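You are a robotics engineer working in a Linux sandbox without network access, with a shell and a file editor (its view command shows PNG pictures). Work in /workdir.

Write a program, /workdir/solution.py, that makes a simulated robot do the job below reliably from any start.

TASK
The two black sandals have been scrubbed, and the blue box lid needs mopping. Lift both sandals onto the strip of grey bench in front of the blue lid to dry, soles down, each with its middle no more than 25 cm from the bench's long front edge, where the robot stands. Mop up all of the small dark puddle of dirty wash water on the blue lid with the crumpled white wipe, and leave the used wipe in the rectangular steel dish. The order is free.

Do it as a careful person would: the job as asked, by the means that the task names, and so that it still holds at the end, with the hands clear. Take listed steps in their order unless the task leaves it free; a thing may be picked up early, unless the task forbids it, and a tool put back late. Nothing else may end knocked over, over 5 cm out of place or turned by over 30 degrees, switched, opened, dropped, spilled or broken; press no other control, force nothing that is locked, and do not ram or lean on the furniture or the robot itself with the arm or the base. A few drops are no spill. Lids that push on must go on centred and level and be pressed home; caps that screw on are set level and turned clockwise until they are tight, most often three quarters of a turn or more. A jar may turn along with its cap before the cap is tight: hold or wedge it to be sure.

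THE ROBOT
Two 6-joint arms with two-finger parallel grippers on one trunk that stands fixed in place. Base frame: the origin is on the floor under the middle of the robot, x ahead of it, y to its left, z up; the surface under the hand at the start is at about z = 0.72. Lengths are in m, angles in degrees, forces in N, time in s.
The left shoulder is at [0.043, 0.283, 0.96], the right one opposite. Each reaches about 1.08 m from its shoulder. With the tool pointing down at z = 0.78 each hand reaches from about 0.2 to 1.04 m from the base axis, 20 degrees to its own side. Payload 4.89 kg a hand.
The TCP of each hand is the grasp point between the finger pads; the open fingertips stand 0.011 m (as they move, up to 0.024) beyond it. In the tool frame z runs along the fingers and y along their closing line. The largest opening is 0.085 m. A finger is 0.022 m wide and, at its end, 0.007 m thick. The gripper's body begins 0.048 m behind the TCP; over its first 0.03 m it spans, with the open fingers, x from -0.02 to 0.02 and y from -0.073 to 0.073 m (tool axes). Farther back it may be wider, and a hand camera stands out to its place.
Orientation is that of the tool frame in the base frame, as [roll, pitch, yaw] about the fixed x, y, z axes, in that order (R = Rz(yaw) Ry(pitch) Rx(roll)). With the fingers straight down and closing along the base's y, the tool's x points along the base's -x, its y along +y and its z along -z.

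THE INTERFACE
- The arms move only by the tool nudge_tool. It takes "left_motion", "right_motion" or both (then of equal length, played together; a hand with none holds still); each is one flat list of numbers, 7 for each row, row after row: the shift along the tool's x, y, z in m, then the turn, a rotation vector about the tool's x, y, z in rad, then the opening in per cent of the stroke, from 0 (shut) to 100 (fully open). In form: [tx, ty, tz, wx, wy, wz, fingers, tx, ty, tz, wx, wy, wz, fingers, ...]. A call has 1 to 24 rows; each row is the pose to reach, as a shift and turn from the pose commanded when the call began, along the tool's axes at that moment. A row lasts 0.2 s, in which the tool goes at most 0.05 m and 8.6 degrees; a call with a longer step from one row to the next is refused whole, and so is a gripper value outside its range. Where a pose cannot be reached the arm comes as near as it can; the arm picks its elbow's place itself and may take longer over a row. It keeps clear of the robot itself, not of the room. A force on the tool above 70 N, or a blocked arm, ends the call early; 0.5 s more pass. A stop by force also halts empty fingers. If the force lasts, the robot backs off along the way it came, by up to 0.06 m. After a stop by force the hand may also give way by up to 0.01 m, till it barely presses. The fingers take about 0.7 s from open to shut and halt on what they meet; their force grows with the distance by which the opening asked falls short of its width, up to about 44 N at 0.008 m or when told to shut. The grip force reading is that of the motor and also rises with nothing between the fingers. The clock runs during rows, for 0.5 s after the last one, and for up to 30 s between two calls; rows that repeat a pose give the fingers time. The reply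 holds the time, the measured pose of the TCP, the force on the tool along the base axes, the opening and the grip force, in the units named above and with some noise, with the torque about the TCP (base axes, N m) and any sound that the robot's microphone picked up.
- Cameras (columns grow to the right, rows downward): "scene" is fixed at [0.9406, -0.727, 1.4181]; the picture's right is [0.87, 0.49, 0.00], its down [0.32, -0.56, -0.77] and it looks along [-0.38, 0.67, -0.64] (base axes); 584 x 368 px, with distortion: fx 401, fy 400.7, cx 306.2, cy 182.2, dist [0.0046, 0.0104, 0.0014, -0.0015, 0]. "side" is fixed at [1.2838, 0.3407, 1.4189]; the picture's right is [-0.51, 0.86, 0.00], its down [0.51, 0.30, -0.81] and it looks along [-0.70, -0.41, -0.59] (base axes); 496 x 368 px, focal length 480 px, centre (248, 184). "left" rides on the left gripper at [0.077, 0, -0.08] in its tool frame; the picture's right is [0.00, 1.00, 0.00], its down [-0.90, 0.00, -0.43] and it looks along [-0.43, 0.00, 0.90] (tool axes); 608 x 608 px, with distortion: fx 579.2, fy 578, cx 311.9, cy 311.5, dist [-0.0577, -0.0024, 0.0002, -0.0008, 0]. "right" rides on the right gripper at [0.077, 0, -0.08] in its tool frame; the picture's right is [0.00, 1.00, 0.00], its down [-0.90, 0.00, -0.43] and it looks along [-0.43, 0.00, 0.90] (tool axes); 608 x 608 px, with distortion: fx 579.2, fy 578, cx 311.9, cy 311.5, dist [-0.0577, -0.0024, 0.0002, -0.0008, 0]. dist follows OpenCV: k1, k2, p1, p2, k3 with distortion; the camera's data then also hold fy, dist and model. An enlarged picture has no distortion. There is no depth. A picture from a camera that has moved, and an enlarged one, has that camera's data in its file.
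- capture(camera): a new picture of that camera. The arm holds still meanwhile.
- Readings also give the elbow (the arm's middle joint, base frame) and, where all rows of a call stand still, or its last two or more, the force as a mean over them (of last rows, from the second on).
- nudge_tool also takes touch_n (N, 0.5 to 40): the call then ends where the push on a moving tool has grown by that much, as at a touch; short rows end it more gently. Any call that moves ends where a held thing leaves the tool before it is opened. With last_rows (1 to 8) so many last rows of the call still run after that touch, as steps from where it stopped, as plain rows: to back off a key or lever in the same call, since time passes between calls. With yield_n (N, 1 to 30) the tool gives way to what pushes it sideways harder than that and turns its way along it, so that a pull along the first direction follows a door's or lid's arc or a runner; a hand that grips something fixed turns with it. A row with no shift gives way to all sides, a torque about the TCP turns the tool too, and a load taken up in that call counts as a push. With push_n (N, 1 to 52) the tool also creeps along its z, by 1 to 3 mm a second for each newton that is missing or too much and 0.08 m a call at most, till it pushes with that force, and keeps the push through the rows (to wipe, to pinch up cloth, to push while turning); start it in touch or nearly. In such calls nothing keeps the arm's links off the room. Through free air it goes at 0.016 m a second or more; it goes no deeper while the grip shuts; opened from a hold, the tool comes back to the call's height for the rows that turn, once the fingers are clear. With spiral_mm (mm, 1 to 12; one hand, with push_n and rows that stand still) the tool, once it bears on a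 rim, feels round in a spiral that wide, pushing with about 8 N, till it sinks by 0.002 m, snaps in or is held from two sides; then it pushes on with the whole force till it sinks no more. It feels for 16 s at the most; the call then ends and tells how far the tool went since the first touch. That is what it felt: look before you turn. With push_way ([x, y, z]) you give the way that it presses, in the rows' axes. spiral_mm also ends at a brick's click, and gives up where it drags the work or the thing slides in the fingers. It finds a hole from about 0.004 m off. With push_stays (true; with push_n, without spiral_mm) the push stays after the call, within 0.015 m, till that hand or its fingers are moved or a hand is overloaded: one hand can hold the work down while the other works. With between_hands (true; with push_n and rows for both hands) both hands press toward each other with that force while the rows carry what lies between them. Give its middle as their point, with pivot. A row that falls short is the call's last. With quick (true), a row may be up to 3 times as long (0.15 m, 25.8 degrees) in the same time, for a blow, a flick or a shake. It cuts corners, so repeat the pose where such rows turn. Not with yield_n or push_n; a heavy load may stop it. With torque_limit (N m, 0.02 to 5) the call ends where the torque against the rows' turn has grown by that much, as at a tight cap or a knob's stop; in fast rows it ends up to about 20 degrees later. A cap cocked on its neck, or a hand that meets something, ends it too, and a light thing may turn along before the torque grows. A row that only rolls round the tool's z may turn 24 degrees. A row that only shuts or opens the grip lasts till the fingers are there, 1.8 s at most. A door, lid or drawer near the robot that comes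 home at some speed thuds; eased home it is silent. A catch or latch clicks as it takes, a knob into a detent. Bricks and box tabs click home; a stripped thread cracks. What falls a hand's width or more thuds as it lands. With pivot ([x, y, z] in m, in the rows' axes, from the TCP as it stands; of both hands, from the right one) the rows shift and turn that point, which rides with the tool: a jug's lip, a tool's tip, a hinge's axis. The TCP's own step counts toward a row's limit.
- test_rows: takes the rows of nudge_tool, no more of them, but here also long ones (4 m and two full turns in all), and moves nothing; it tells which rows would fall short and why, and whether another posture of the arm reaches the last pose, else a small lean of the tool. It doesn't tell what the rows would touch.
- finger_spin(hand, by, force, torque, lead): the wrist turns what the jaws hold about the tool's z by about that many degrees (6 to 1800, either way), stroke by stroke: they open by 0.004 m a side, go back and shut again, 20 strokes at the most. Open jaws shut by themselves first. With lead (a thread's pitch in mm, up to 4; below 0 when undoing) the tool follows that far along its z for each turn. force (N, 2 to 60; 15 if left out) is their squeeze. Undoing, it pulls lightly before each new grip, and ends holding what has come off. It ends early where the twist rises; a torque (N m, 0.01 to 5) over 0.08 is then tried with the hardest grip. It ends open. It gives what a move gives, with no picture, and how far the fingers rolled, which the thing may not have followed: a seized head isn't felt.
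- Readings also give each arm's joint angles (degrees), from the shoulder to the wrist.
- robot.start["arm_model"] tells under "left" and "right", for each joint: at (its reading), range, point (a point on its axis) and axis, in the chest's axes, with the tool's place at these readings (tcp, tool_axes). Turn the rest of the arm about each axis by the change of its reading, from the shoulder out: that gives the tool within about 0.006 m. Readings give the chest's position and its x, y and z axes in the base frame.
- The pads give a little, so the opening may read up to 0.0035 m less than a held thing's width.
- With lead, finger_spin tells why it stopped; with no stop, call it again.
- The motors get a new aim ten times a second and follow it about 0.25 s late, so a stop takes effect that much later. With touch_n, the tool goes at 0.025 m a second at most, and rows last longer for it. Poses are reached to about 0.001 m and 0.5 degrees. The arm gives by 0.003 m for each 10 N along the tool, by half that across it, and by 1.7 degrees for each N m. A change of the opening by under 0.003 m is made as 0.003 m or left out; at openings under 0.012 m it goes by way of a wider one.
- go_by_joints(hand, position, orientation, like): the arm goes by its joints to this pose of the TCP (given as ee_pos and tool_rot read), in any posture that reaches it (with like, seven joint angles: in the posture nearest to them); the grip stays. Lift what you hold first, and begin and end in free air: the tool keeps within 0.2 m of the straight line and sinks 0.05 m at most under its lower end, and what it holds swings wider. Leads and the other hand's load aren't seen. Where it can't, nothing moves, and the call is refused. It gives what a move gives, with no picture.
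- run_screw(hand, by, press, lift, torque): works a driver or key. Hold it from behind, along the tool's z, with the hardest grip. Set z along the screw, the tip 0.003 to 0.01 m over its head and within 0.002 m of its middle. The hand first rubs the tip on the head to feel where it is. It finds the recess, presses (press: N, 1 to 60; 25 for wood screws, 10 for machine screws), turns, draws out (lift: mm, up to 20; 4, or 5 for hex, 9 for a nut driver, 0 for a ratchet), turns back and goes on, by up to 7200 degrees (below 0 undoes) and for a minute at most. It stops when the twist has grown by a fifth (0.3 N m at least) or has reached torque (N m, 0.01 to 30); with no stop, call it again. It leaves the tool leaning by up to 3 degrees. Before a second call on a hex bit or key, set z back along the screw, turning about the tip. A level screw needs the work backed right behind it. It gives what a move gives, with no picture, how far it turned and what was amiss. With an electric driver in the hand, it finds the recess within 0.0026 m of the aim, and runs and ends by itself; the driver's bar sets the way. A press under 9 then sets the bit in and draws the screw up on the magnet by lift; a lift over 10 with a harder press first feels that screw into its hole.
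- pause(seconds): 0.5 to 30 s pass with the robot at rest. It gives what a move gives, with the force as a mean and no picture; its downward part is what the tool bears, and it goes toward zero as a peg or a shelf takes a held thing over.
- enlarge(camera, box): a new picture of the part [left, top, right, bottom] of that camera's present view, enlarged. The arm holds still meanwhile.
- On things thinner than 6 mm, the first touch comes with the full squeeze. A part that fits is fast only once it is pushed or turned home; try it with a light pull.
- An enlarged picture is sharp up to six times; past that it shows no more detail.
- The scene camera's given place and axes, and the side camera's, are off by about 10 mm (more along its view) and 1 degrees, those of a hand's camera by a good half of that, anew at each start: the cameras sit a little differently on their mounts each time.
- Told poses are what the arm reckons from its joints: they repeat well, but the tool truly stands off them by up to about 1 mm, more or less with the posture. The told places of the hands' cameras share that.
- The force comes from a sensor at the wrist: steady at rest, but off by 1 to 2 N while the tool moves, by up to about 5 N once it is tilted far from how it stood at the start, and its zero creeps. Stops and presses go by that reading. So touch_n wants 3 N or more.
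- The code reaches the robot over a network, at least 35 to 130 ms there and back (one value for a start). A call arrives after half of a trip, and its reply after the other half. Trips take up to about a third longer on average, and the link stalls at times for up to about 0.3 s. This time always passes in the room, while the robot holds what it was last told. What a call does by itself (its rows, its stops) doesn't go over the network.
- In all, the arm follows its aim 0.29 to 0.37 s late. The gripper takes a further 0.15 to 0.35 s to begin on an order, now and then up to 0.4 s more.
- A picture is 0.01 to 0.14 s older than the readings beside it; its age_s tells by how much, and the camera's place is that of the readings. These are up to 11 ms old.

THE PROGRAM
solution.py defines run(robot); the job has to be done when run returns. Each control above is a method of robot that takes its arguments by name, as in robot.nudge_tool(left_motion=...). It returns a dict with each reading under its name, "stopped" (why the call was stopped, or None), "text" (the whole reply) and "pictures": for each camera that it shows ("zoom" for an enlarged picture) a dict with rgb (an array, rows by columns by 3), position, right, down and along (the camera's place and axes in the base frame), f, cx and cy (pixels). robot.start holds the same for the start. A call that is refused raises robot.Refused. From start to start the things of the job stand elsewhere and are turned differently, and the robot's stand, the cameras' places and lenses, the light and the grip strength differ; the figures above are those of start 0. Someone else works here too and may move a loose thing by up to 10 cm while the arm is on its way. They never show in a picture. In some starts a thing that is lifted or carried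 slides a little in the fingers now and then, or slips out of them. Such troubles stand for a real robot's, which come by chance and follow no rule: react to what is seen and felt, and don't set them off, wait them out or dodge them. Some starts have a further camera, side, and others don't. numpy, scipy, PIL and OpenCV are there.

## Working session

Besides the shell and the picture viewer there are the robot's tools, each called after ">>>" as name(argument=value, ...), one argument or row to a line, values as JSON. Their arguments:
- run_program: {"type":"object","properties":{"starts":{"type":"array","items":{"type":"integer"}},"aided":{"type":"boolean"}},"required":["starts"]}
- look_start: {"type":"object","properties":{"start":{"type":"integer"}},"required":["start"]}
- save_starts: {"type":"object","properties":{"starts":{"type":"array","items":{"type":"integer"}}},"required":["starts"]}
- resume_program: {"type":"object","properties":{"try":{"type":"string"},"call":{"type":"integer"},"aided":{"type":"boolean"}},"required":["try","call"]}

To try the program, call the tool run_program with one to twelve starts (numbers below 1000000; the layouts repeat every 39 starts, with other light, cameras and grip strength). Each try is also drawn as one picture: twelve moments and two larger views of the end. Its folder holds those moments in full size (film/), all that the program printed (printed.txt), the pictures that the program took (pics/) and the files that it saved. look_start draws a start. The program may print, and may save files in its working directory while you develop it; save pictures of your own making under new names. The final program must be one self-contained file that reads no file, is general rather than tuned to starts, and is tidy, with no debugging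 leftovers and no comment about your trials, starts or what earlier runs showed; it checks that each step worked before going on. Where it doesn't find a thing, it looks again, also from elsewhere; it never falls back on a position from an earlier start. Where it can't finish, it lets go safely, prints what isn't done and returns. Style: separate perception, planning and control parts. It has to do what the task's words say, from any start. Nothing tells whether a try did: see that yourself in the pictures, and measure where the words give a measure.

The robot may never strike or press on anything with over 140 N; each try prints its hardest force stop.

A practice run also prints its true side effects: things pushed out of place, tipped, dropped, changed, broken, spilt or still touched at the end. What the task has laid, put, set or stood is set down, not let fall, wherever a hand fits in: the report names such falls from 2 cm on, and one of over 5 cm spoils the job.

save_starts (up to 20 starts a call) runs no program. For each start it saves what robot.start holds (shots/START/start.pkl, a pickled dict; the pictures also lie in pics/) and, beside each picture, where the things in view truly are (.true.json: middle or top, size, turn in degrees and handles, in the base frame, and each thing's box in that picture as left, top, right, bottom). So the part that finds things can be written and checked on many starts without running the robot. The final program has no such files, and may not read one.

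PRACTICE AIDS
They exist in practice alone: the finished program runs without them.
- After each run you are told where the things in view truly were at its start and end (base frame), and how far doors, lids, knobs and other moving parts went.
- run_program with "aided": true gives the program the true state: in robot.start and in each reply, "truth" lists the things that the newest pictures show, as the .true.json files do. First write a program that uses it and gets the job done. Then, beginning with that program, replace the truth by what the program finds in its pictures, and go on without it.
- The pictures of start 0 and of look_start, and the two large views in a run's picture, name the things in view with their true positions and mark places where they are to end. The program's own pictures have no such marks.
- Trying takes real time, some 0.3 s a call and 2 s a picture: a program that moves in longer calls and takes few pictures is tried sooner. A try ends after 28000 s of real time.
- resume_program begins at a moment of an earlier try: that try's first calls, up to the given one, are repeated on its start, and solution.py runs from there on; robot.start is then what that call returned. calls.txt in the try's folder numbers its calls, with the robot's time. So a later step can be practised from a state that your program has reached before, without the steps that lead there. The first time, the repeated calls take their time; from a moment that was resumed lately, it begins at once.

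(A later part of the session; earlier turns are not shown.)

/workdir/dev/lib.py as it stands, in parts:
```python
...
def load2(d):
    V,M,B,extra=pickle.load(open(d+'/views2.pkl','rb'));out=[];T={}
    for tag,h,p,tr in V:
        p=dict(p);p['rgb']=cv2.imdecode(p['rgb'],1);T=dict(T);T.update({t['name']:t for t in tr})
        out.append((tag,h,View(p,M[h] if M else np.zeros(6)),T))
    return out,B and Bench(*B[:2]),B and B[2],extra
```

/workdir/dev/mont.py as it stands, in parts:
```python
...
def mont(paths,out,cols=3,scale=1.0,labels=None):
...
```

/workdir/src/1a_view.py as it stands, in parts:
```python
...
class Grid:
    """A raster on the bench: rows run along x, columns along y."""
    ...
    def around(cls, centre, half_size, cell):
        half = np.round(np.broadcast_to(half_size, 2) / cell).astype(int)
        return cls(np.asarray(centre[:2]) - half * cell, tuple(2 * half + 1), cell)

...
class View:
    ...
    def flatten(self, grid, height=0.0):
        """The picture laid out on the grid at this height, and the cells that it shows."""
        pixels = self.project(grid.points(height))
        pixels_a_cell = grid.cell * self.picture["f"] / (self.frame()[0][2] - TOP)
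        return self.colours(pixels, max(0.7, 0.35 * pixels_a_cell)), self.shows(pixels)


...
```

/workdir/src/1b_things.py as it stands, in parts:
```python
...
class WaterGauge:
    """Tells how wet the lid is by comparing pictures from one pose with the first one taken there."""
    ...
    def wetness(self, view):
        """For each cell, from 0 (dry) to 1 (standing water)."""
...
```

```bash
cd /workdir; cat src/3d_wipe.py src/9_run.py dev/hook.py dev/lib.py dev/faults.py dev/build.sh
```

```text
DAB_HEIGHT = SHUT_TIP + 0.0022      # the wipe just touches: a firmer dab or a stroke spreads the water
DRY_AREA = 3e-6                     # m2 of standing water, or as much in thin films, that count as nothing
MOST_DABS = 40
MOST_OVERHANG = 0.0003              # m2 of the wipe, a corner's tip, that may stand out over the dish's rim


class Mop:
    """The wipe, in one hand or on the bench."""

    def __init__(self, scene):
        self.scene = scene
        self.hand = None
        self.gripped = False

    @property
    def held(self):
        return self.gripped and self.hand.width > 0.0009

    def fetch(self):
        """Find the wipe and pinch it up, unless it is in the fingers."""
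        for _ in range(6):
            if self.held:
                return
            try:
                self.let_go()
                self.pinch(self.scene.inspect_wipe())
            except Trouble as trouble:
                print(f"Trying again: {trouble}.")
        if not self.held:
            raise Trouble("the wipe could not be picked up")

    def pinch(self, wipe):
        scene = self.scene
        hand = self.hand = scene.take(self.hand.name) if self.hand else scene.nearest_hand(wipe)
        plan = plan_pinch(hand.arm, wipe, scene.dish, scene.room_over_dish(), hand.pose.yaw)
        if plan is None:
            raise Trouble("there is no room to pinch the wipe")
        pose, opening = plan
        hover = pose.at_height(0.11)
        hand.fly(hover)
        if all(apart(seen, wipe) > 0.025 for seen, _, _ in scene.wipes_in(hand.capture())):
            if apart(scene.inspect_wipe(), wipe) > 0.012:
                raise Trouble("the wipe is no longer where it was seen")
            scene.take(hand.name).fly(hover)
        hand.opening = opening
        hand.follow(pose.at_height(0.055))
        hand.follow(pose.at_height(0.0), step=0.005, touch_n=4)
        if hand.pose.position[2] > TOP + 0.034:
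            raise Trouble("the fingers met something above the wipe")
        hand.grip(opening * 2 / 3, opening / 3, 0, push_n=4)
        self.gripped = True
        hand.follow(pose, step=0.015)
        if not self.held:
            raise Trouble("the wipe did not come up")

    def carry(self, goal):
        hand = self.hand
        goal = hand.arm.wound(goal)
        height = plan_carry_height(hand.pose.position, goal.position, self.scene.room_over_dish())
        hand.follow(hand.pose.at_height(height), goal.at_height(height), goal, step=0.03)
        if not self.held:
            raise Trouble("the wipe slipped out of the fingers")
        hand.check_at(goal)

    def dab(self, place, aside):
        """Rest the wipe on the lid at this place for a while, and bring it back aside."""
        down = self.hand.arm.drawn_in(Pose(np.r_[place, TOP + DAB_HEIGHT], self.hand.pose.yaw))
        lowering = [down.shifted(UP * rise) for rise in (0.036, 0.024, 0.012, 0.004)]
        self.scene.wipe_soiled = True
        if self.hand.follow(*lowering, *[down] * 15):
            self.hand.follow(*lowering[2::-2], self.hand.arm.wound(aside))
        if apart(self.hand.pose.position, aside.position) > 0.01 or not self.held:
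            self.carry(aside)

    def let_go(self):
        """Leave the fingers empty and open, and the wipe lying where the hand is."""
        hand = self.hand
        if hand is None or hand.opening == 100:
            return
        if self.held:
            hand.follow(hand.pose.at_height(SHUT_TIP - 0.004), step=0.005, touch_n=4)
        low = hand.pose
        if self.gripped:
            self.scene.wipe = np.r_[low.position[:2], low.yaw + 90]
            self.gripped = False
            hand.grip(50)
            hand.follow(low.shifted(UP * 0.015))
            hand.grip(20)           # this sheds the folds that cling to the fingers' backs
        hand.follow(low.at_height(max(0.07, hand.pose.position[2] - TOP)), step=0.015)
        hand.grip(100)


class PuddleWatch:
    """The free hand's camera, looking at the puddle from two sides in turn."""

    def __init__(self, scene, mop):
        self.mop = mop
        self.hand = next(hand for hand in scene.hands.values() if hand is not mop.hand)
        self.grid = Grid.around(scene.puddle, (0.085, 0.1), 0.001)
        centre = np.r_[scene.puddle, TOP]
        outward = scene.bench.front[2] + 90 * self.hand.arm.side
        # A dab pushes water along the jaws' closing line, so that line runs parallel to the lid's near edge.
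        self.aside = Pose(centre - 0.17 * heading(outward) + UP * WIPE_CARRY, scene.bench.front[2])
        mop.carry(self.aside)
        self.posts = []
        for swing in (30, 5, -20):
            way = outward + swing * self.hand.arm.side
            pose = Pose(centre + 0.21 * heading(way) + UP * 0.24, way + 180, 5)
            self.hand.fly(pose)
            self.posts.append((pose, WaterGauge(self.hand.capture(), self.grid)))
        self.posts = sorted(self.posts, key=lambda post: -post[1].clarity)[:2]

    def wetness(self):
        pose, gauge = self.posts[0]
        if apart(self.hand.pose.position, pose.position) > 0.002:
            self.hand.fly(pose)
        return gauge.wetness(self.hand.capture())

    def is_dry(self, wet, dabs):
        """The faintest marks count for less the longer they outlast the dabbing: the lid has its own."""
        return wet.sum() * self.grid.cell ** 2 < DRY_AREA * max(1, dabs / 4 - 3)

    def change_sides(self):
        self.posts.reverse()


def mop_puddle(scene, mop):
    """Dab at the water till none shows from either side; True then."""
    while scene.puddle is None:
        scene.search("the puddle")
    scene.inspect_dish()
    watch = None
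    dabs = 0
    for _ in range(6):
        try:
            mop.fetch()
            watch = watch or PuddleWatch(scene, mop)
            mop.carry(watch.aside)
            planner = DabPlanner(watch.grid)
            wet = watch.wetness()
            while dabs < MOST_DABS:
                if watch.is_dry(wet, dabs):
                    watch.change_sides()
                    wet = watch.wetness()
                    if watch.is_dry(wet, dabs):
                        return True
                place = planner.aim(wet)
                dabs += 1
                mop.dab(place, watch.aside)
                before, wet = wet, watch.wetness()
                planner.learn(place, before, wet)
            return False
        except Trouble as trouble:
            print(f"Trying again: {trouble}.")
    return False


def stow_wipe(scene, mop):
    """Lay the wipe in the dish; True once it has been seen lying there."""
    scene.wipe_soiled = True
    for _ in range(4):
        try:
            mop.fetch()
            hand = scene.take(mop.hand.name)
            pose = plan_upright(hand.arm, scene.dish, scene.dish[2], scene.room_over_dish(), hand.pose.yaw)
            if pose is None:
                raise Trouble("the dish lies out of reach")
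            mop.carry(pose)
            mop.let_go()
            overhang = scene.wipe_overhang()
            if overhang is not None and overhang < MOST_OVERHANG:
                return True
            print("The wipe is not well inside the dish; taking it anew.")
        except Trouble as trouble:
            print(f"Trying again: {trouble}.")
    return False


def attempt(robot, step, *arguments):
    """What a step returns, or False where it gave up."""
    try:
        return step(*arguments)
    except (Trouble, robot.Refused) as trouble:
        print(f"Giving up a step: {trouble}.")
        return False


def do_job(robot, scene, mop):
    """For each part of the job, whether it was seen to be done."""
    scene.survey()
    attempt(robot, dry_sandals, scene)
    mopped = attempt(robot, mop_puddle, scene, mop)
    stowed = attempt(robot, stow_wipe, scene, mop)
    attempt(robot, mop.let_go)
    for sandal in list(scene.sandals):
        attempt(robot, scene.inspect_sandal, sandal)
    return attempt(robot, dry_sandals, scene), mopped, stowed


def run(robot):
    scene = Scene(robot)
    results = attempt(robot, do_job, robot, scene, Mop(scene)) or (False,) * 3
    for hand in scene.hands.values():
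        attempt(robot, hand.rest)
    parts = ("both sandals on the strip", "the puddle mopped up", "the wipe in the dish")
    for part, done in zip(parts, results):
        print(f"{'Done' if done else 'Not done'}: {part}.")


# ---- development hook (not part of the final program) ----
import builtins, pickle, time, traceback
np.set_printoptions(precision=4, suppress=True, linewidth=200)
_log = open("log.txt", "w"); _S = {"clock": 0, "truth": {}, "views": [], "last": None}
def L(*a): builtins.print("%6.1f" % _S["clock"], *a, file=_log, flush=True)
def print(*a): L("PRINT", *a); builtins.print(*a)
class _Robot:
    def __init__(s, r): s.r = r; s.start = r.start; s.Refused = r.Refused; s.n = 0
    def __getattr__(s, name):
        def call(**k):
            r = getattr(s.r, name)(**k); s.n += 1
            _S["clock"] = r.get("clock", _S["clock"]); _S["last"] = r
            for t in r.get("truth") or []: _S["truth"][t["name"]] = t
            if name == "capture":
                import sys
                f = sys._getframe(); tags = []
                while f: tags.append(f.f_code.co_name); f = f.f_back
                pic = dict(r["pictures"][k["camera"]]); pic["rgb"] = cv2.imencode(".png", pic["rgb"])[1]
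                _S["views"].append(("/".join(tags[2:5]), k["camera"], pic, r.get("truth") or []))
            if name == "nudge_tool":
                h = "left" if "left_motion" in k else "right"
                o = {a: b for a, b in k.items() if "motion" not in a and a != "push_way"}
                if r["stopped"] or r[h + "_ee_pos"][2] < .80:
                    L("   #%d" % s.n, h, r[h + "_ee_pos"], "F", r[h + "_wrist_force"], "w", r[h + "_gripper_width"], r[h + "_finger_force"], o or "", _held(r, h), (r["stopped"] or "")[:110])
            return r
        return call
def _held(r, h):
    out = ""
    for t in r.get("truth") or []:
        if "centre" in t and apart(t["centre"], r[h + "_ee_pos"]) < .14:
            if "sandal" in t["name"]: out += " S[%.3f %.3f %d t%d f%d]" % (*t["centre"][:2], t["yaw"], t["tilt"], 1000 * (t["foot_top_z"][0] - .72))
            if "wipe" in t["name"]: out += " W[%.3f %.3f %.3f lo%d top%d]" % (*t["centre"], 1000 * (min(c[2] for c in t["own_corners"]) - .72), 1000 * (t["top_z"] - .72))
    return out
def _brief(v):
    if isinstance(v, SoleGrasp): return "%s %d,%d T%d t%d" % (v.hand, *(1e3 * np.array(v.tip)), round(v.turn), v.tilt)
    if isinstance(v, np.ndarray) and v.ndim == 2: return v[-1, :3].round(3)
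    if isinstance(v, (tuple, list)): return [_brief(x) for x in v]
    return v
def _err(state, names):
    ts = [_S["truth"][n] for n in names if n in _S["truth"]]
    if state is None or not ts: return ""
    t = min(ts, key=lambda t: apart(t["centre"], state))
    return "ERR %s dyaw %.1f tilt %s z %s" % (np.round((state[:2] - t["centre"][:2]) * 1e3, 1), nearest_turn(state[2] - t.get("yaw", 0), 0, 360 if len(names) > 1 else 180), t.get("tilt"), t["centre"][2])
_SN = ["black left sandal", "black right sandal"]
def _wrap(owner, name, names=None):
    f = owner[name] if isinstance(owner, dict) else getattr(owner, name)
    def g(*a, **k):
        t = time.process_time(); v = f(*a, **k)
        L(name, str(_brief(v)).replace("\n", "").replace("array", ""), _err(v, names) if names else "", "cpu %.1f" % (time.process_time() - t))
        return v
    owner.__setitem__(name, g) if isinstance(owner, dict) else setattr(owner, name, g)
for _n in ("fit_mount", "plan_lift", "plan_tow", "plan_pinch", "plan_carry_height", "dry_sandals", "mop_puddle", "stow_wipe"): _wrap(globals(), _n)
_wrap(Scene, "inspect_sandal", _SN); _wrap(Scene, "inspect_wipe", ["white wipe"]); _wrap(Scene, "wipes_in"); _wrap(Scene, "wipe_overhang")
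_fd = find_dishes
def find_dishes(*a):
    v = _fd(*a)
    if "scene" in _S: L("find_dishes", [(round(x[1], 2), _err(x[0], ["steel dish for used swabs"])) for x in v])
    return v
_wt = WaterGauge.wetness
def _wetness(s, view):
    v = _wt(s, view); L("wet %.0f max %.2f clarity %.2f" % (v.sum(), v.max(), s.clarity)); return v
WaterGauge.wetness = _wetness
_ft = Scene.find_things
def _find_things(s, views):
    _ft(s, views); _S["scene"] = s
    L("things", s.bench.front, s.puddle, [_err(x, _SN) for x in s.sandals], "dish", _err(s.dish, ["steel dish for used swabs"]), "wipe", s.wipe, _err(s.wipe, ["white wipe"]))
Scene.find_things = _find_things
_run = run
def run(robot):
    try: _run(_Robot(robot))
    except Exception: L(traceback.format_exc()); builtins.print('CRASH', traceback.format_exc()[-200:])
    finally:
        s = _S.get("scene")
        pickle.dump((_S["views"], s and {h: s.hands[h].mount for h in SIDES}, s and (s.bench.lid, s.bench.front, s.clutter), _S.get("extra")), open("views2.pkl", "wb")); L("end")

_dab = Mop.dab
def _dab2(s, place, aside):
    L("dab", (1e3 * (place - s.scene.puddle)).round()); _S.setdefault("extra", []).append((len(_S["views"]), place, s.scene.puddle)); _dab(s, place, aside)
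Mop.dab = _dab2
import glob as _g
for _f in sorted(_g.glob('src/[01]*.py')):exec(compile(open(_f).read(),_f,'exec'))
import pickle,sys,glob,time
sys.path.insert(0,'dev');from mont import mont
np.set_printoptions(precision=4,suppress=True,linewidth=170)
def load(d):
    V=pickle.load(open(d+'/views.pkl','rb'));M={h:np.zeros(6) for h in SIDES}
    return [(tag,h,View(p,M[h]),{t['name']:t for t in tr}) for tag,h,p,tr in V],M
def load2(d):
    V,M,B,extra=pickle.load(open(d+'/views2.pkl','rb'));out=[];T={}
    for tag,h,p,tr in V:
        p=dict(p);p['rgb']=cv2.imdecode(p['rgb'],1);T=dict(T);T.update({t['name']:t for t in tr})
        out.append((tag,h,View(p,M[h] if M else np.zeros(6)),T))
    return out,B and Bench(*B[:2]),B and B[2],extra

# ---- fault injection for testing recovery (development only) ----
import os
_F = {}
def _fault(robot):
    T = {t["name"]: t for t in robot.start["truth"]}
    c = T["black left sandal"]["centre"]; key = (round(c[0], 3), round(c[1], 3))
    return _FAULTS.get(key)
_FAULTS = __FAULTS__
_run2 = run
def run(robot):
    _F["kind"] = _fault(robot); builtins.print("FAULT", _F["kind"]); _run2(robot)
_dab3 = Mop.dab
def _dab4(s, place, aside):
    _F["n"] = _F.get("n", 0) + 1
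    k = _F["kind"]
    if k == "lid" and _F["n"] == 3:
        s.hand.follow(aside.shifted(np.array([0, .04, -.02]))); s.hand.grip(60); s.hand.follow(aside.shifted(np.array([0, .04, .02]))); s.hand.grip(0)
    if k == "bench" and _F["n"] == 4:
        p = aside.shifted(np.array([.1, -.2, 0])); s.hand.follow(p, p.shifted(-.02 * UP)); s.hand.grip(60); s.hand.follow(p.shifted(.03 * UP)); s.hand.grip(0)
    _dab3(s, place, aside)
Mop.dab = _dab4
_sw = stow_wipe
def stow_wipe(scene, mop):
    k = _F["kind"]
    if isinstance(k, tuple): scene.dish = scene.dish + [*(k[0] * heading(scene.dish[2])[:2] + k[1] * heading(scene.dish[2] + 90)[:2]), 0]
    return _sw(scene, mop)
#!/bin/sh
# usage: dev/build.sh [extra files appended after the sources]
cat src/*.py "$@" > solution.py && python3 -c "import ast;ast.parse(open('solution.py').read())" && wc -l solution.py
```

```bash
cd /workdir; cat src/2_plan.py
```

```text
# ------------------------------------------------------------------------------------------------
# Planning
# ------------------------------------------------------------------------------------------------

OPEN_TIP, SHUT_TIP = 0.011, 0.024       # how far the fingertips stand beyond the TCP
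FREE_HEIGHT = 0.135                     # a TCP this high over the bench has its fingers above all things
CAMERA_PLACE = np.array([0.077, 0.0, -0.08])
CAMERA_AXIS = np.array([-0.43, 0.0, 0.903])


@dataclass(frozen=True)
class Pose:
    """A pose of the TCP: the hand's camera looks toward yaw, the fingers lean that way by tilt."""
    position: np.ndarray
    yaw: float
    tilt: float = 0.0

    @classmethod
    def at_tip(cls, tip, yaw, tilt=0.0, length=OPEN_TIP):
        return cls(tip - length * cls(tip, yaw, tilt).axes[:, 2], yaw, tilt)

    @classmethod
    def looking_at(cls, target, distance, yaw, tilt):
        offset = cls(UP, yaw, tilt).axes @ (distance * CAMERA_AXIS + CAMERA_PLACE)
        return cls([*target[:2], TOP] - offset, yaw, tilt)

    @property
    def axes(self):
        ahead, tilt = heading(self.yaw), np.radians(self.tilt)
        return np.c_[-ahead * np.cos(tilt) - UP * np.sin(tilt), heading(self.yaw + 90),
                     ahead * np.sin(tilt) - UP * np.cos(tilt)]

    @property
    def camera(self):
        return self.position + self.axes @ CAMERA_PLACE

    def shifted(self, offset):
        return Pose(self.position + offset, self.yaw, self.tilt)

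    def backed(self, distance):
        return self.shifted(-distance * self.axes[:, 2])

    def at_height(self, height):
        return self.shifted(UP * (TOP + height - self.position[2]))

    def toward(self, other, share):
        return Pose(self.position + share * (other.position - self.position),
                    self.yaw + share * (other.yaw - self.yaw), self.tilt + share * (other.tilt - self.tilt))


def subdivided(path, step, turn):
    """The poses after the first of a path, with so many between them that no move is over step or turn."""
    poses = []
    for begin, end in zip(path, path[1:]):
        count = math.ceil(max(np.linalg.norm(end.position - begin.position) / step,
                              np.hypot(end.yaw - begin.yaw, end.tilt - begin.tilt) / turn, 1))
        poses += [begin.toward(end, (index + 1) / count) for index in range(count)]
    return poses


class Arm:
    """What an arm can reach with its elbow up and its hand pointing down."""
    HAND_LENGTH, WRIST_LINK, SIDE_OFFSET = 0.242, 0.1, 0.127
    SPAN = (0.22, 0.806)
    ROLL_LIMIT = 169

    def __init__(self, side):
        self.side = side
        self.shoulder = np.array([0.06, 0.42 * side, 0.96])
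        self.rest = Pose(np.array([0.42, 0.55 * side, TOP + 0.33]), 0.0)

    def posture(self, pose):
        """The bearing of the arm's plane, the span from shoulder to wrist, and the wrist's roll."""
        x, y, z = pose.axes.T
        wrist = pose.position - self.HAND_LENGTH * z - self.shoulder
        offset = np.arcsin(min(1.0, self.SIDE_OFFSET / np.hypot(*wrist[:2])))
        plane = bearing(wrist) + self.side * np.degrees(offset)
        link = np.cross(z, heading(plane + 90))
        link /= np.linalg.norm(link)
        joint = wrist - self.WRIST_LINK * link
        roll = np.degrees(np.arctan2(-link @ y, -link @ x))
        return plane, np.hypot(joint @ heading(plane), joint[2]), nearest_turn(roll, pose.yaw - plane)

    def wound(self, pose):
        """The same pose with the yaw that lies in the wrist's range."""
        roll = self.posture(pose)[2]
        return Pose(pose.position, pose.yaw + nearest_turn(roll, 0) - roll, pose.tilt)

    def reaches(self, *poses):
        return all(self.SPAN[0] < span < self.SPAN[1] and abs(roll) < self.ROLL_LIMIT
                   for _, span, roll in map(self.posture, poses))

    def drawn_in(self, pose):
        """The pose, moved level toward the shoulder till it is in reach."""
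        inward = heading(bearing(self.shoulder - pose.position))
        options = (pose.shifted(inward * step) for step in np.arange(0, 0.3, 0.005))
        return next((option for option in options if self.posture(option)[1] < self.SPAN[1]), pose)

    def view_pose(self, target, distance, yaw):
        """A pose that shows the target from as straight above, and as near this yaw, as reach allows."""
        turns = itertools.product(range(-180, 181, 15), range(-25, 26, 5))
        for turn, tilt in sorted(turns, key=lambda option: abs(option[0]) / 6 + option[1]):
            pose = self.wound(Pose.looking_at(target, distance, yaw + turn, tilt))
            if self.reaches(pose):
                return pose
        return self.drawn_in(Pose.looking_at(target, distance, bearing(target[:2] - self.shoulder[:2]), 10))


ARMS = {hand: Arm(side) for hand, side in SIDES.items()}


class Room:
    """How much room the things leave at each place of the workspace."""

    def __init__(self, clutter, outlines):
        taken = np.any([clutter, *map(WORKSPACE.fill, outlines)], axis=0)
        self.room = (ndimage.distance_transform_edt(~taken) - ndimage.distance_transform_edt(taken)) * WORKSPACE.cell

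    def at(self, points):
        return WORKSPACE.sample(self.room, points)

    def crowding(self, sandals, wanted):
        """For a sandal at each flat pose: 0 with the wanted room all round, about 1 where it touches."""
        body = np.r_[SANDAL.outline[::3], SANDAL.outline[::9] * 0.5]
        lack = np.maximum(1 - self.at([placed(body, sandal) for sandal in sandals]) / wanted, 0) ** 2
        return 0.5 * lack.max(axis=1) + 2 * lack.mean(axis=1)


SOLE_WAIST = -0.057     # just behind the strap: the nearest to its middle that the jaws span a sandal
SOLE_ENDS = (           # on a right sandal: the fingertips' place, the way inward, and how poor the hold is
    (0.117, 0.0135, 200, 0.0), (0.12, 0.0025, 180, 0.3), (0.1215, -0.0075, 165, 0.6),
    (-0.112, -0.001, 0, 0.0), (-0.113, 0.017, -40, 0.0), (-0.113, -0.019, 40, 0.0))
FINGER_OUTSIDES = np.array([[x, side * y, z] for x in (-0.011, 0.011) for side in (1, -1)
                            for y, z in ((0.052, 0.005), (0.07, -0.04))])      # tips and knuckles, tool frame
HOVER = 0.08
CARRY_LIFT, TOW_LIFT = 0.03, 0.005
GOAL_DEPTH = 0.17
STRIP_DEPTHS = (0.08, 0.225)


def on_strip(bench, sandal):
    depth, left = bench.local(sandal)
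    return STRIP_DEPTHS[0] < depth < STRIP_DEPTHS[1] and abs(left) < bench.local(bench.lid)[1].max() - 0.03


@dataclass(frozen=True)
class SoleGrasp:
    """The jaws round the sole: the fingertips' place and the hand's yaw in the sandal's frame, and its tilt."""
    hand: str
    tip: tuple
    turn: float
    tilt: float

    def pose(self, sandal):
        return Pose.at_tip(placed([*self.tip, 0.012], sandal), sandal[2] + self.turn, self.tilt)

    def fingers(self, sandal):
        pose = self.pose(sandal)
        return pose.position + FINGER_OUTSIDES @ pose.axes.T

    def strain(self, sandal):
        """Grows as the grasp leans and as it nears the limits of arm and wrist."""
        _, span, roll = ARMS[self.hand].posture(self.pose(sandal))
        return 20 * max(span, 0.7) + abs(abs(self.tilt) - 7) / 5 + abs(roll) / 60

    def failures(self, failed):
        """How many of the failed grasps were at the same place of the sole."""
        return sum(apart(self.tip, other.tip) < 0.001 for other in failed)


def grasps_at(sandal, tip, inward, lean):
    """The grasps with the fingers leaning inward that the wrists allow, each with the span that it asks."""
    for (hand, arm), flip in itertools.product(ARMS.items(), (0, 180)):
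        pose = arm.wound(SoleGrasp(hand, tip, inward + flip, -lean if flip else lean).pose(sandal))
        _, span, roll = arm.posture(pose)
        if abs(roll) < arm.ROLL_LIMIT and span > arm.SPAN[0] and pose.camera[2] > TOP + 0.05:
            yield SoleGrasp(hand, tip, pose.yaw - sandal[2], pose.tilt), max(span, arm.posture(pose.backed(HOVER))[1])


def waist_grasps(sandal):
    for lean in range(0, 21, 5):
        yield from grasps_at(sandal, (SOLE_WAIST + 0.0003 * lean, -0.0017 * sandal[3]), 0, lean)


def end_grasps(sandal):
    mirror = np.copysign(1, sandal[3])
    for (x, y, inward, poorness), lean in itertools.product(SOLE_ENDS, range(0, 41, 10)):
        for grasp, span in grasps_at(sandal, (x, mirror * y), mirror * inward, lean):
            if span < Arm.SPAN[1]:
                yield grasp, poorness


def grasp_lack(sandal, bench, room):
    """By how much a sandal lies too far off, too near the bench's back edge or too near a thing to be lifted."""
    grasp, span = min(waist_grasps(sandal), key=lambda option: option[1])
    fingers = grasp.fingers(sandal)
    return max(span - Arm.SPAN[1], 0.03 - bench.inset(fingers.mean(axis=0)), 0.005 - room.at(fingers).min())


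def plan_goal(sandal, grasp, bench, room):
    """A roomy place on the strip before the lid, best with the sandal square to the bench, or None."""
    arm = ARMS[grasp.hand]
    half = bench.local(bench.lid)[1].max() - 0.08
    goals = [np.r_[placed([GOAL_DEPTH, left, 0], bench.front)[:2], yaw, sandal[3]]
             for left in np.arange(-half, half, 0.02)
             for yaw in nearest_turn(bench.front[2], sandal[2], 180) + np.arange(-180, 181, 15)]
    goals = np.array([goal for goal in goals if arm.reaches(grasp.pose(goal))])
    if not len(goals):
        return None
    costs = (10 * room.crowding(goals, 0.02) + 2 * room.crowding(goals, 0.07)
             + 3 * abs(bench.local(goals)[1] - 0.11 * arm.side)
             + 0.5 * abs(np.sin(np.radians(goals[:, 2] - bench.front[2]))) + abs(goals[:, 2] - sandal[2]) / 200)
    goal = goals[costs.argmin()]
    return goal if room.crowding([goal], 0.02)[0] < 0.5 else None


def plan_route(sandal, goal, grasp, bench, room):
    """The sandal's states on a way to the goal that keeps over the bench and clear of things, or None."""
    aside = np.r_[heading(bearing(goal - sandal) + 90), 0.0]
    routes = []
    for share, offset, turned in itertools.product((0.2, 0.4, 0.6, 0.8), np.arange(-0.2, 0.21, 0.04), (0, 0.5, 1)):
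        via = sandal + (goal - sandal) * [share, share, turned, 0] + offset * aside
        route = np.r_[np.linspace(sandal, via, 10), np.linspace(via, goal, 10)[1:]]
        steps = np.linalg.norm(np.diff(route, axis=0) * [1, 1, 0.002, 0], axis=1)
        if bench.covers(via, 0.05):
            routes.append((steps @ (1 + 20 * room.crowding(route[1:], 0.04)), route))
    for _, route in sorted(routes, key=lambda option: option[0]):
        if ARMS[grasp.hand].reaches(*(grasp.pose(state).shifted(UP * CARRY_LIFT) for state in route)):
            return route[[0, 9, 18]]
    return None


def plan_lift(sandal, bench, room, failed):
    """A grasp at the waist and a route to the strip, or None."""
    if grasp_lack(sandal, bench, room) > 0:
        return None
    grasps = [grasp for grasp, span in waist_grasps(sandal)
              if span <= Arm.SPAN[1] and room.at(grasp.fingers(sandal)).min() > 0.003]
    for grasp in sorted(grasps, key=lambda grasp: grasp.strain(sandal) + 5 * grasp.failures(failed)):
        goal = plan_goal(sandal, grasp, bench, room)
        route = None if goal is None else plan_route(sandal, goal, grasp, bench, room)
        if route is not None:
            return grasp, route
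    return None


def plan_tow(sandal, bench, room, failed):
    """A grasp on one end of the sole and a short route to where the sandal can be lifted, or None."""
    grasps = []
    for grasp, poorness in end_grasps(sandal):
        finger_room, camera_room = room.at(grasp.fingers(sandal)).min(), room.at([grasp.pose(sandal).camera])[0]
        if finger_room > -0.004:
            cramp = 100 * max(0.008 - finger_room, 0) + 20 * max(0.04 - camera_room, 0)
            grasps.append((0.1 * grasp.strain(sandal) + poorness + cramp + 0.5 * grasp.failures(failed), grasp))
    options = []
    for way, length, turn in itertools.product(range(90, 271, 15), (0.03, 0.06, 0.1, 0.14), range(-30, 31, 15)):
        route = np.linspace(sandal, sandal + [*(length * heading(bench.front[2] + way)[:2]), turn, 0], 5)
        if bench.inset(route[1:]).min() < min(bench.inset(sandal), 0.08):
            continue
        cost = (5 * room.crowding(route[1:], 0.03).mean() + 40 * max(grasp_lack(route[-1], bench, room) + 0.015, 0)
                + 4 * length + abs(turn) / 100)
        for strain, grasp in grasps:
            tail = [-0.5 * grasp.tip[0], 0, 0]
            skid = (placed(tail, route[-1]) - placed(tail, sandal)) @ heading(route[2, 2] + 90)
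            options.append((cost + strain + 8 * abs(skid), grasp, route[::2]))
    for _, grasp, route in sorted(options, key=lambda option: option[0]):
        if ARMS[grasp.hand].reaches(*map(grasp.pose, route)):
            return grasp, route
    return None


WIPE_RADIUS = 0.06
WIPE_CARRY = 0.068      # height of the TCP that keeps a pinched wipe just off the bench and the dish


def plan_upright(arm, place, closing, room, yaw_now):
    """An upright pose over a place with the jaws closing along this bearing and room for the camera."""
    yaws = nearest_turn(closing + 90, yaw_now, 180) + np.array([0, 180])
    poses = [arm.wound(Pose(np.r_[place[:2], TOP + WIPE_CARRY], yaw)) for yaw in yaws]

    def cost(pose):
        return abs(pose.yaw - yaw_now) / 180 + 60 * max(0.07 - room.at([pose.camera])[0], 0)

    return min((pose for pose in poses if arm.reaches(pose)), key=cost, default=None)


def plan_pinch(arm, wipe, dish, room, yaw_now):
    """Pose and opening that gather the wipe lengthwise, the fingers clear of things and of the dish's rim."""
    grid = Grid.around(dish, 0.3, 0.002)
    rim = morph(grid.fill(placed(rectangle(DISH_HALF - 0.004), dish)), cv2.MORPH_GRADIENT, grid.disc(0.008))
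    shifts = np.arange(-0.04, 0.041, 0.01)
    options = itertools.product(shifts, shifts, range(-90, 90, 15), (100, 70, 45))
    for dx, dy, turn, opening in sorted(options, key=lambda o: 1500 * np.hypot(*o[:2]) + abs(o[2]) / 3 - o[3] / 2):
        pinch = wipe + [dx, dy, turn]
        reach = 0.000425 * opening + 0.007
        swept = placed([[x, y, 0] for x in np.linspace(-reach, reach, 11) for y in (-0.011, 0.011)], pinch)
        if room.at(swept).min() > 0.02 and not grid.sample(rim.astype(float), swept).any():
            pose = plan_upright(arm, pinch, pinch[2], room, yaw_now)
            if pose is not None:
                return pose, opening
    return None


def plan_carry_height(start, end, room):
    """How high to take the wipe from one place to another: low where nothing stands in the way."""
    return WIPE_CARRY if room.at(np.linspace(start, end, 30)[1:-1]).min() > WIPE_RADIUS - 0.01 else FREE_HEIGHT


class DabPlanner:
    """Learns which parts of the held wipe still soak up water, and aims those at what is left."""

    def __init__(self, grid):
        self.grid = grid
        self.offsets = Grid.around((0, 0), WIPE_RADIUS, grid.cell).points()[..., :2]
        radius = np.linalg.norm(self.offsets, axis=-1)
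        self.hope = 0.3 * np.exp(-0.5 * (radius / 0.02) ** 2) + 0.1 * (radius < 0.045)
        self.soaked, self.met = np.zeros((2, *radius.shape))

    def aim(self, wet):
        soaked, met = (ndimage.gaussian_filter(raster, 0.002 / self.grid.cell) for raster in (self.soaked, self.met))
        gains = signal.correlate(wet, (soaked + 0.3 * self.hope) / (met + 0.3), "same", "fft")
        return self.grid.place(np.unravel_index(gains.argmax(), gains.shape))

    def learn(self, place, before, after):
        before, after = (self.grid.sample(wet, place + self.offsets) for wet in (before, after))
        self.soaked = 0.9 * self.soaked + before - after
        self.met = 0.9 * self.met + before
```

```bash
cd /workdir; grep -E "wet |dab |PRINT" runs/034_start17/log.txt | awk '{printf "%s | ", $0} END {print ""}' | sed 's/clarity/c/g; s/  */ /g' | cut -c1-2500; cat dev/v13.py dev/v15.py; ls -la runs/034_start17 | head -20
```

```text
 273.8 wet 2953 max 1.00 c 0.89 | 273.8 dab [-7. -8.] | 281.5 wet 1423 max 1.00 c 0.89 | 281.5 dab [-9. 5.] | 289.3 wet 1119 max 1.00 c 0.89 | 289.3 dab [-44. -47.] | 296.6 wet 803 max 0.88 c 0.89 | 296.6 dab [-53. -45.] | 304.0 wet 469 max 0.85 c 0.89 | 304.0 dab [ 27. -17.] | 311.6 wet 337 max 0.75 c 0.89 | 311.6 dab [-39. -10.] | 319.4 wet 141 max 0.72 c 0.89 | 319.4 dab [27. -5.] | 327.2 wet 73 max 0.62 c 0.89 | 327.2 dab [-69. -59.] | 334.5 wet 67 max 0.60 c 0.89 | 334.5 dab [-25. 7.] | 342.4 wet 41 max 0.50 c 0.89 | 342.4 dab [-67. -49.] | 349.7 wet 35 max 0.52 c 0.89 | 349.7 dab [-72. -51.] | 357.0 wet 29 max 0.51 c 0.89 | 357.0 dab [-67. -52.] | 364.3 wet 32 max 0.54 c 0.89 | 364.3 dab [-79. -69.] | 371.6 wet 34 max 0.57 c 0.89 | 371.6 dab [-72. -54.] | 379.1 wet 32 max 0.49 c 0.89 | 379.1 dab [-64. -48.] | 386.4 wet 35 max 0.55 c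 0.89 | 386.4 dab [-70. -54.] | 393.7 wet 36 max 0.54 c 0.89 | 393.7 dab [-75. -55.] | 401.0 wet 36 max 0.56 c 0.89 | 401.0 dab [-66. -58.] | 408.3 wet 37 max 0.54 c 0.89 | 408.3 dab [-60. -51.] | 415.6 wet 36 max 0.56 c 0.89 | 415.6 dab [-55. -48.] | 423.1 wet 34 max 0.53 c 0.89 | 423.1 dab [-69. -52.] | 430.4 wet 32 max 0.48 c 0.89 | 430.4 dab [-48. -50.] | 437.7 wet 33 max 0.45 c 0.89 | 437.7 dab [-72. -45.] | 445.4 wet 32 max 0.44 c 0.89 | 445.4 dab [-63. -54.] | 452.7 wet 31 max 0.46 c 0.89 | 452.7 dab [-67. -43.] | 460.1 wet 30 max 0.47 c 0.89 | 460.1 dab [-57. -50.] | 467.5 wet 31 max 0.50 c 0.89 | 467.5 dab [-52. -49.] | 474.8 wet 35 max 0.51 c 0.89 | 474.8 dab [-72. -56.] | 482.1 wet 32 max 0.55 c 0.89 | 482.1 dab [-65. -58.] | 489.4 wet 34 max 0.52 c 0.89 | 489.4 dab [-78. -50.] | 496.7 wet 32 max 0.49 c 0.89 | 496.7 dab [-61. -49.] | 504.0 wet 32 max 0.48 c 0.89 | 504.0 dab [-69. -58.] | 511.3 wet 32 max 0.47 c 0.89 | 511.3 dab [-46. -51.] | 518.6 wet 35 max 0.50 c 0.89 | 518.6 dab [-56. -48.] | 525.9 wet 34 max 0.48 c 0.89 | 525.9 dab [-75. -60.] | 533.2 wet 33 max 0.51 c 0.89 | 533.2 dab [-64. -51.] | 540.5 wet 32 max 0.46 c 0.89 | 540.5 dab [-70. -46.] | 547.8 wet 34 max 0.50 c 0.89 | 547.8 dab [-51. -48.] | 555.1 wet 35 max 0.54 c 0.89 | 555.1 dab [-59. -56.] | 562.4 wet 35 max 0.52 c 0.89 | 562.4 dab [-81. -62.] | 569.7 wet 36 max 0.52 c 0.89 | 602.3 PRINT Done: both sandals on the strip. | 602.3 PRINT Not done: the puddle mopped up. | 602.3 PRINT Done: the wipe in the dish. | 
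exec(open('dev/lib.py').read())
ims=[]
for d in sys.argv[1:]:
    V,bench,cl,ex=load2(d);puddle=ex[0][2];g=Grid.around(puddle,.085,.001)
    G=[(v,WaterGauge(v,g)) for tag,h,v,T in V if tag.startswith('__init__')]
    W=[v for tag,h,v,T in V if tag.startswith('wetness')]
    out=[];acc=0
    for i,v in list(enumerate(W)):
        ga=min(G,key=lambda x:np.linalg.norm(x[0].picture['position']-v.picture['position']))[1]
        w=ga.wetness(v);out.append('%.1f'%w.sum() if w.sum()<10 else '%.0f'%w.sum())
        if i>11:acc=acc+(w>0)
    print(d,[round(x[1].clarity,2) for x in G],*out)
    ims+=[v.flatten(g)[0][...,::-1].clip(0,255).astype(np.uint8),np.dstack([(acc>0)*255,np.minimum(acc*30,255),~ga.usable*90]).astype(np.uint8)]
mont(ims,'view/a.png',4,2)
exec(open('dev/lib.py').read())
ims=[];lab=[]
for d in sys.argv[1:]:
    V,bench,cl,ex=load2(d);g=Grid.around(ex[0][2],(.085,.1),.001)
    G=[(v,WaterGauge(v,g)) for tag,h,v,T in V if tag.startswith('__init__')]
    for v in [v for tag,h,v,T in V if tag.startswith('wetness')][-2:]:
        ga=min(G,key=lambda x:np.linalg.norm(x[0].picture['position']-v.picture['position']))[1]
        s=[]
        for f in(.06,.045,.035,.025,-1):
            WaterGauge.FAINTEST=f;w=ga.wetness(v);s.append('%.0f'%w.sum())
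        ims.append(cv2.applyColorMap((w*.55/.08*255).clip(0,255).astype(np.uint8),cv2.COLORMAP_JET));lab.append(d[-2:]+' '+' '.join(s[:4]))
mont(ims,'view/a.png',6,1.2,lab)
total 37748
drwxr-xr-x   4 agent agent     4096 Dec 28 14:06 .
drwxr-xr-x 106 agent agent     4096 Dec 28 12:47 ..
-rw-r--r--   1 agent agent     6860 Jan  1  1970 calls.txt
drwxr-xr-x   2 agent agent     4096 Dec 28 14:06 film
-rw-r--r--   1 agent agent  1464060 Jan  1  1970 film.png
-rw-r--r--   1 agent agent    25970 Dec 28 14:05 log.txt
drwxr-xr-x   2 agent agent     4096 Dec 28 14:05 pics
-rw-r--r--   1 agent agent      104 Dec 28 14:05 printed.txt
-rw-r--r--   1 agent agent    77255 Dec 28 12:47 solution.py
-rw-r--r--   1 agent agent 37046457 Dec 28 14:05 views2.pkl
```

```bash
cd /workdir; cat dev/mont.py; cat > dev/w1.py <<'E'
exec(open('dev/lib.py').read())
d=sys.argv[1]
V,bench,cl,ex=load2(d);g=Grid.around(ex[0][2],(.085,.1),.001)
G=[(v,WaterGauge(v,g)) for tag,h,v,T in V if tag.startswith('__init__')]
W=[v for tag,h,v,T in V if tag.startswith('wetness')]
ims=[];lab=[]
for v,ga in G: ims.append(v.flatten(g)[0][...,::-1].clip(0,255).astype(np.uint8));lab.append('ref %.2f'%ga.clarity)
for i in map(int,sys.argv[2:]):
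    v=W[i];ga=min(G,key=lambda x:np.linalg.norm(x[0].picture['position']-v.picture['position']))[1]
    w=ga.wetness(v)
    ims.append(v.flatten(g)[0][...,::-1].clip(0,255).astype(np.uint8));lab.append(str(i))
    ims.append(np.dstack([w*255,w*255,~ga.usable*120+w*130]).clip(0,255).astype(np.uint8));lab.append('%.0f'%w.sum())
mont(ims,'view/a.png',5,1.6,lab)
E
python3 dev/w1.py runs/034_start17 0 2 4 7 12 40
```

```text
import sys, cv2, numpy as np, os
def mont(paths,out,cols=3,scale=1.0,labels=None):
    ims=[]
    for i,p in enumerate(paths):
        im=cv2.imread(p) if isinstance(p,str) else p
        if im is None: continue
        if scale!=1: im=cv2.resize(im,None,fx=scale,fy=scale,interpolation=cv2.INTER_AREA if scale<1 else cv2.INTER_CUBIC)
        im=im.copy()
        cv2.putText(im,str(labels[i]) if labels else (p[-28:] if isinstance(p,str) else str(i)),(4,14),0,0.5,(0,255,255),1)
        ims.append(im)
    h=max(i.shape[0] for i in ims); w=max(i.shape[1] for i in ims)
    rows=(len(ims)+cols-1)//cols
    M=np.zeros((rows*h,cols*w,3),np.uint8)
    for k,im in enumerate(ims):
        M[k//cols*h:k//cols*h+im.shape[0],k%cols*w:k%cols*w+im.shape[1]]=im
    cv2.imwrite(out,M)
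if __name__=='__main__':
    mont(sys.argv[4:],sys.argv[1],int(sys.argv[2]),float(sys.argv[3]))
```

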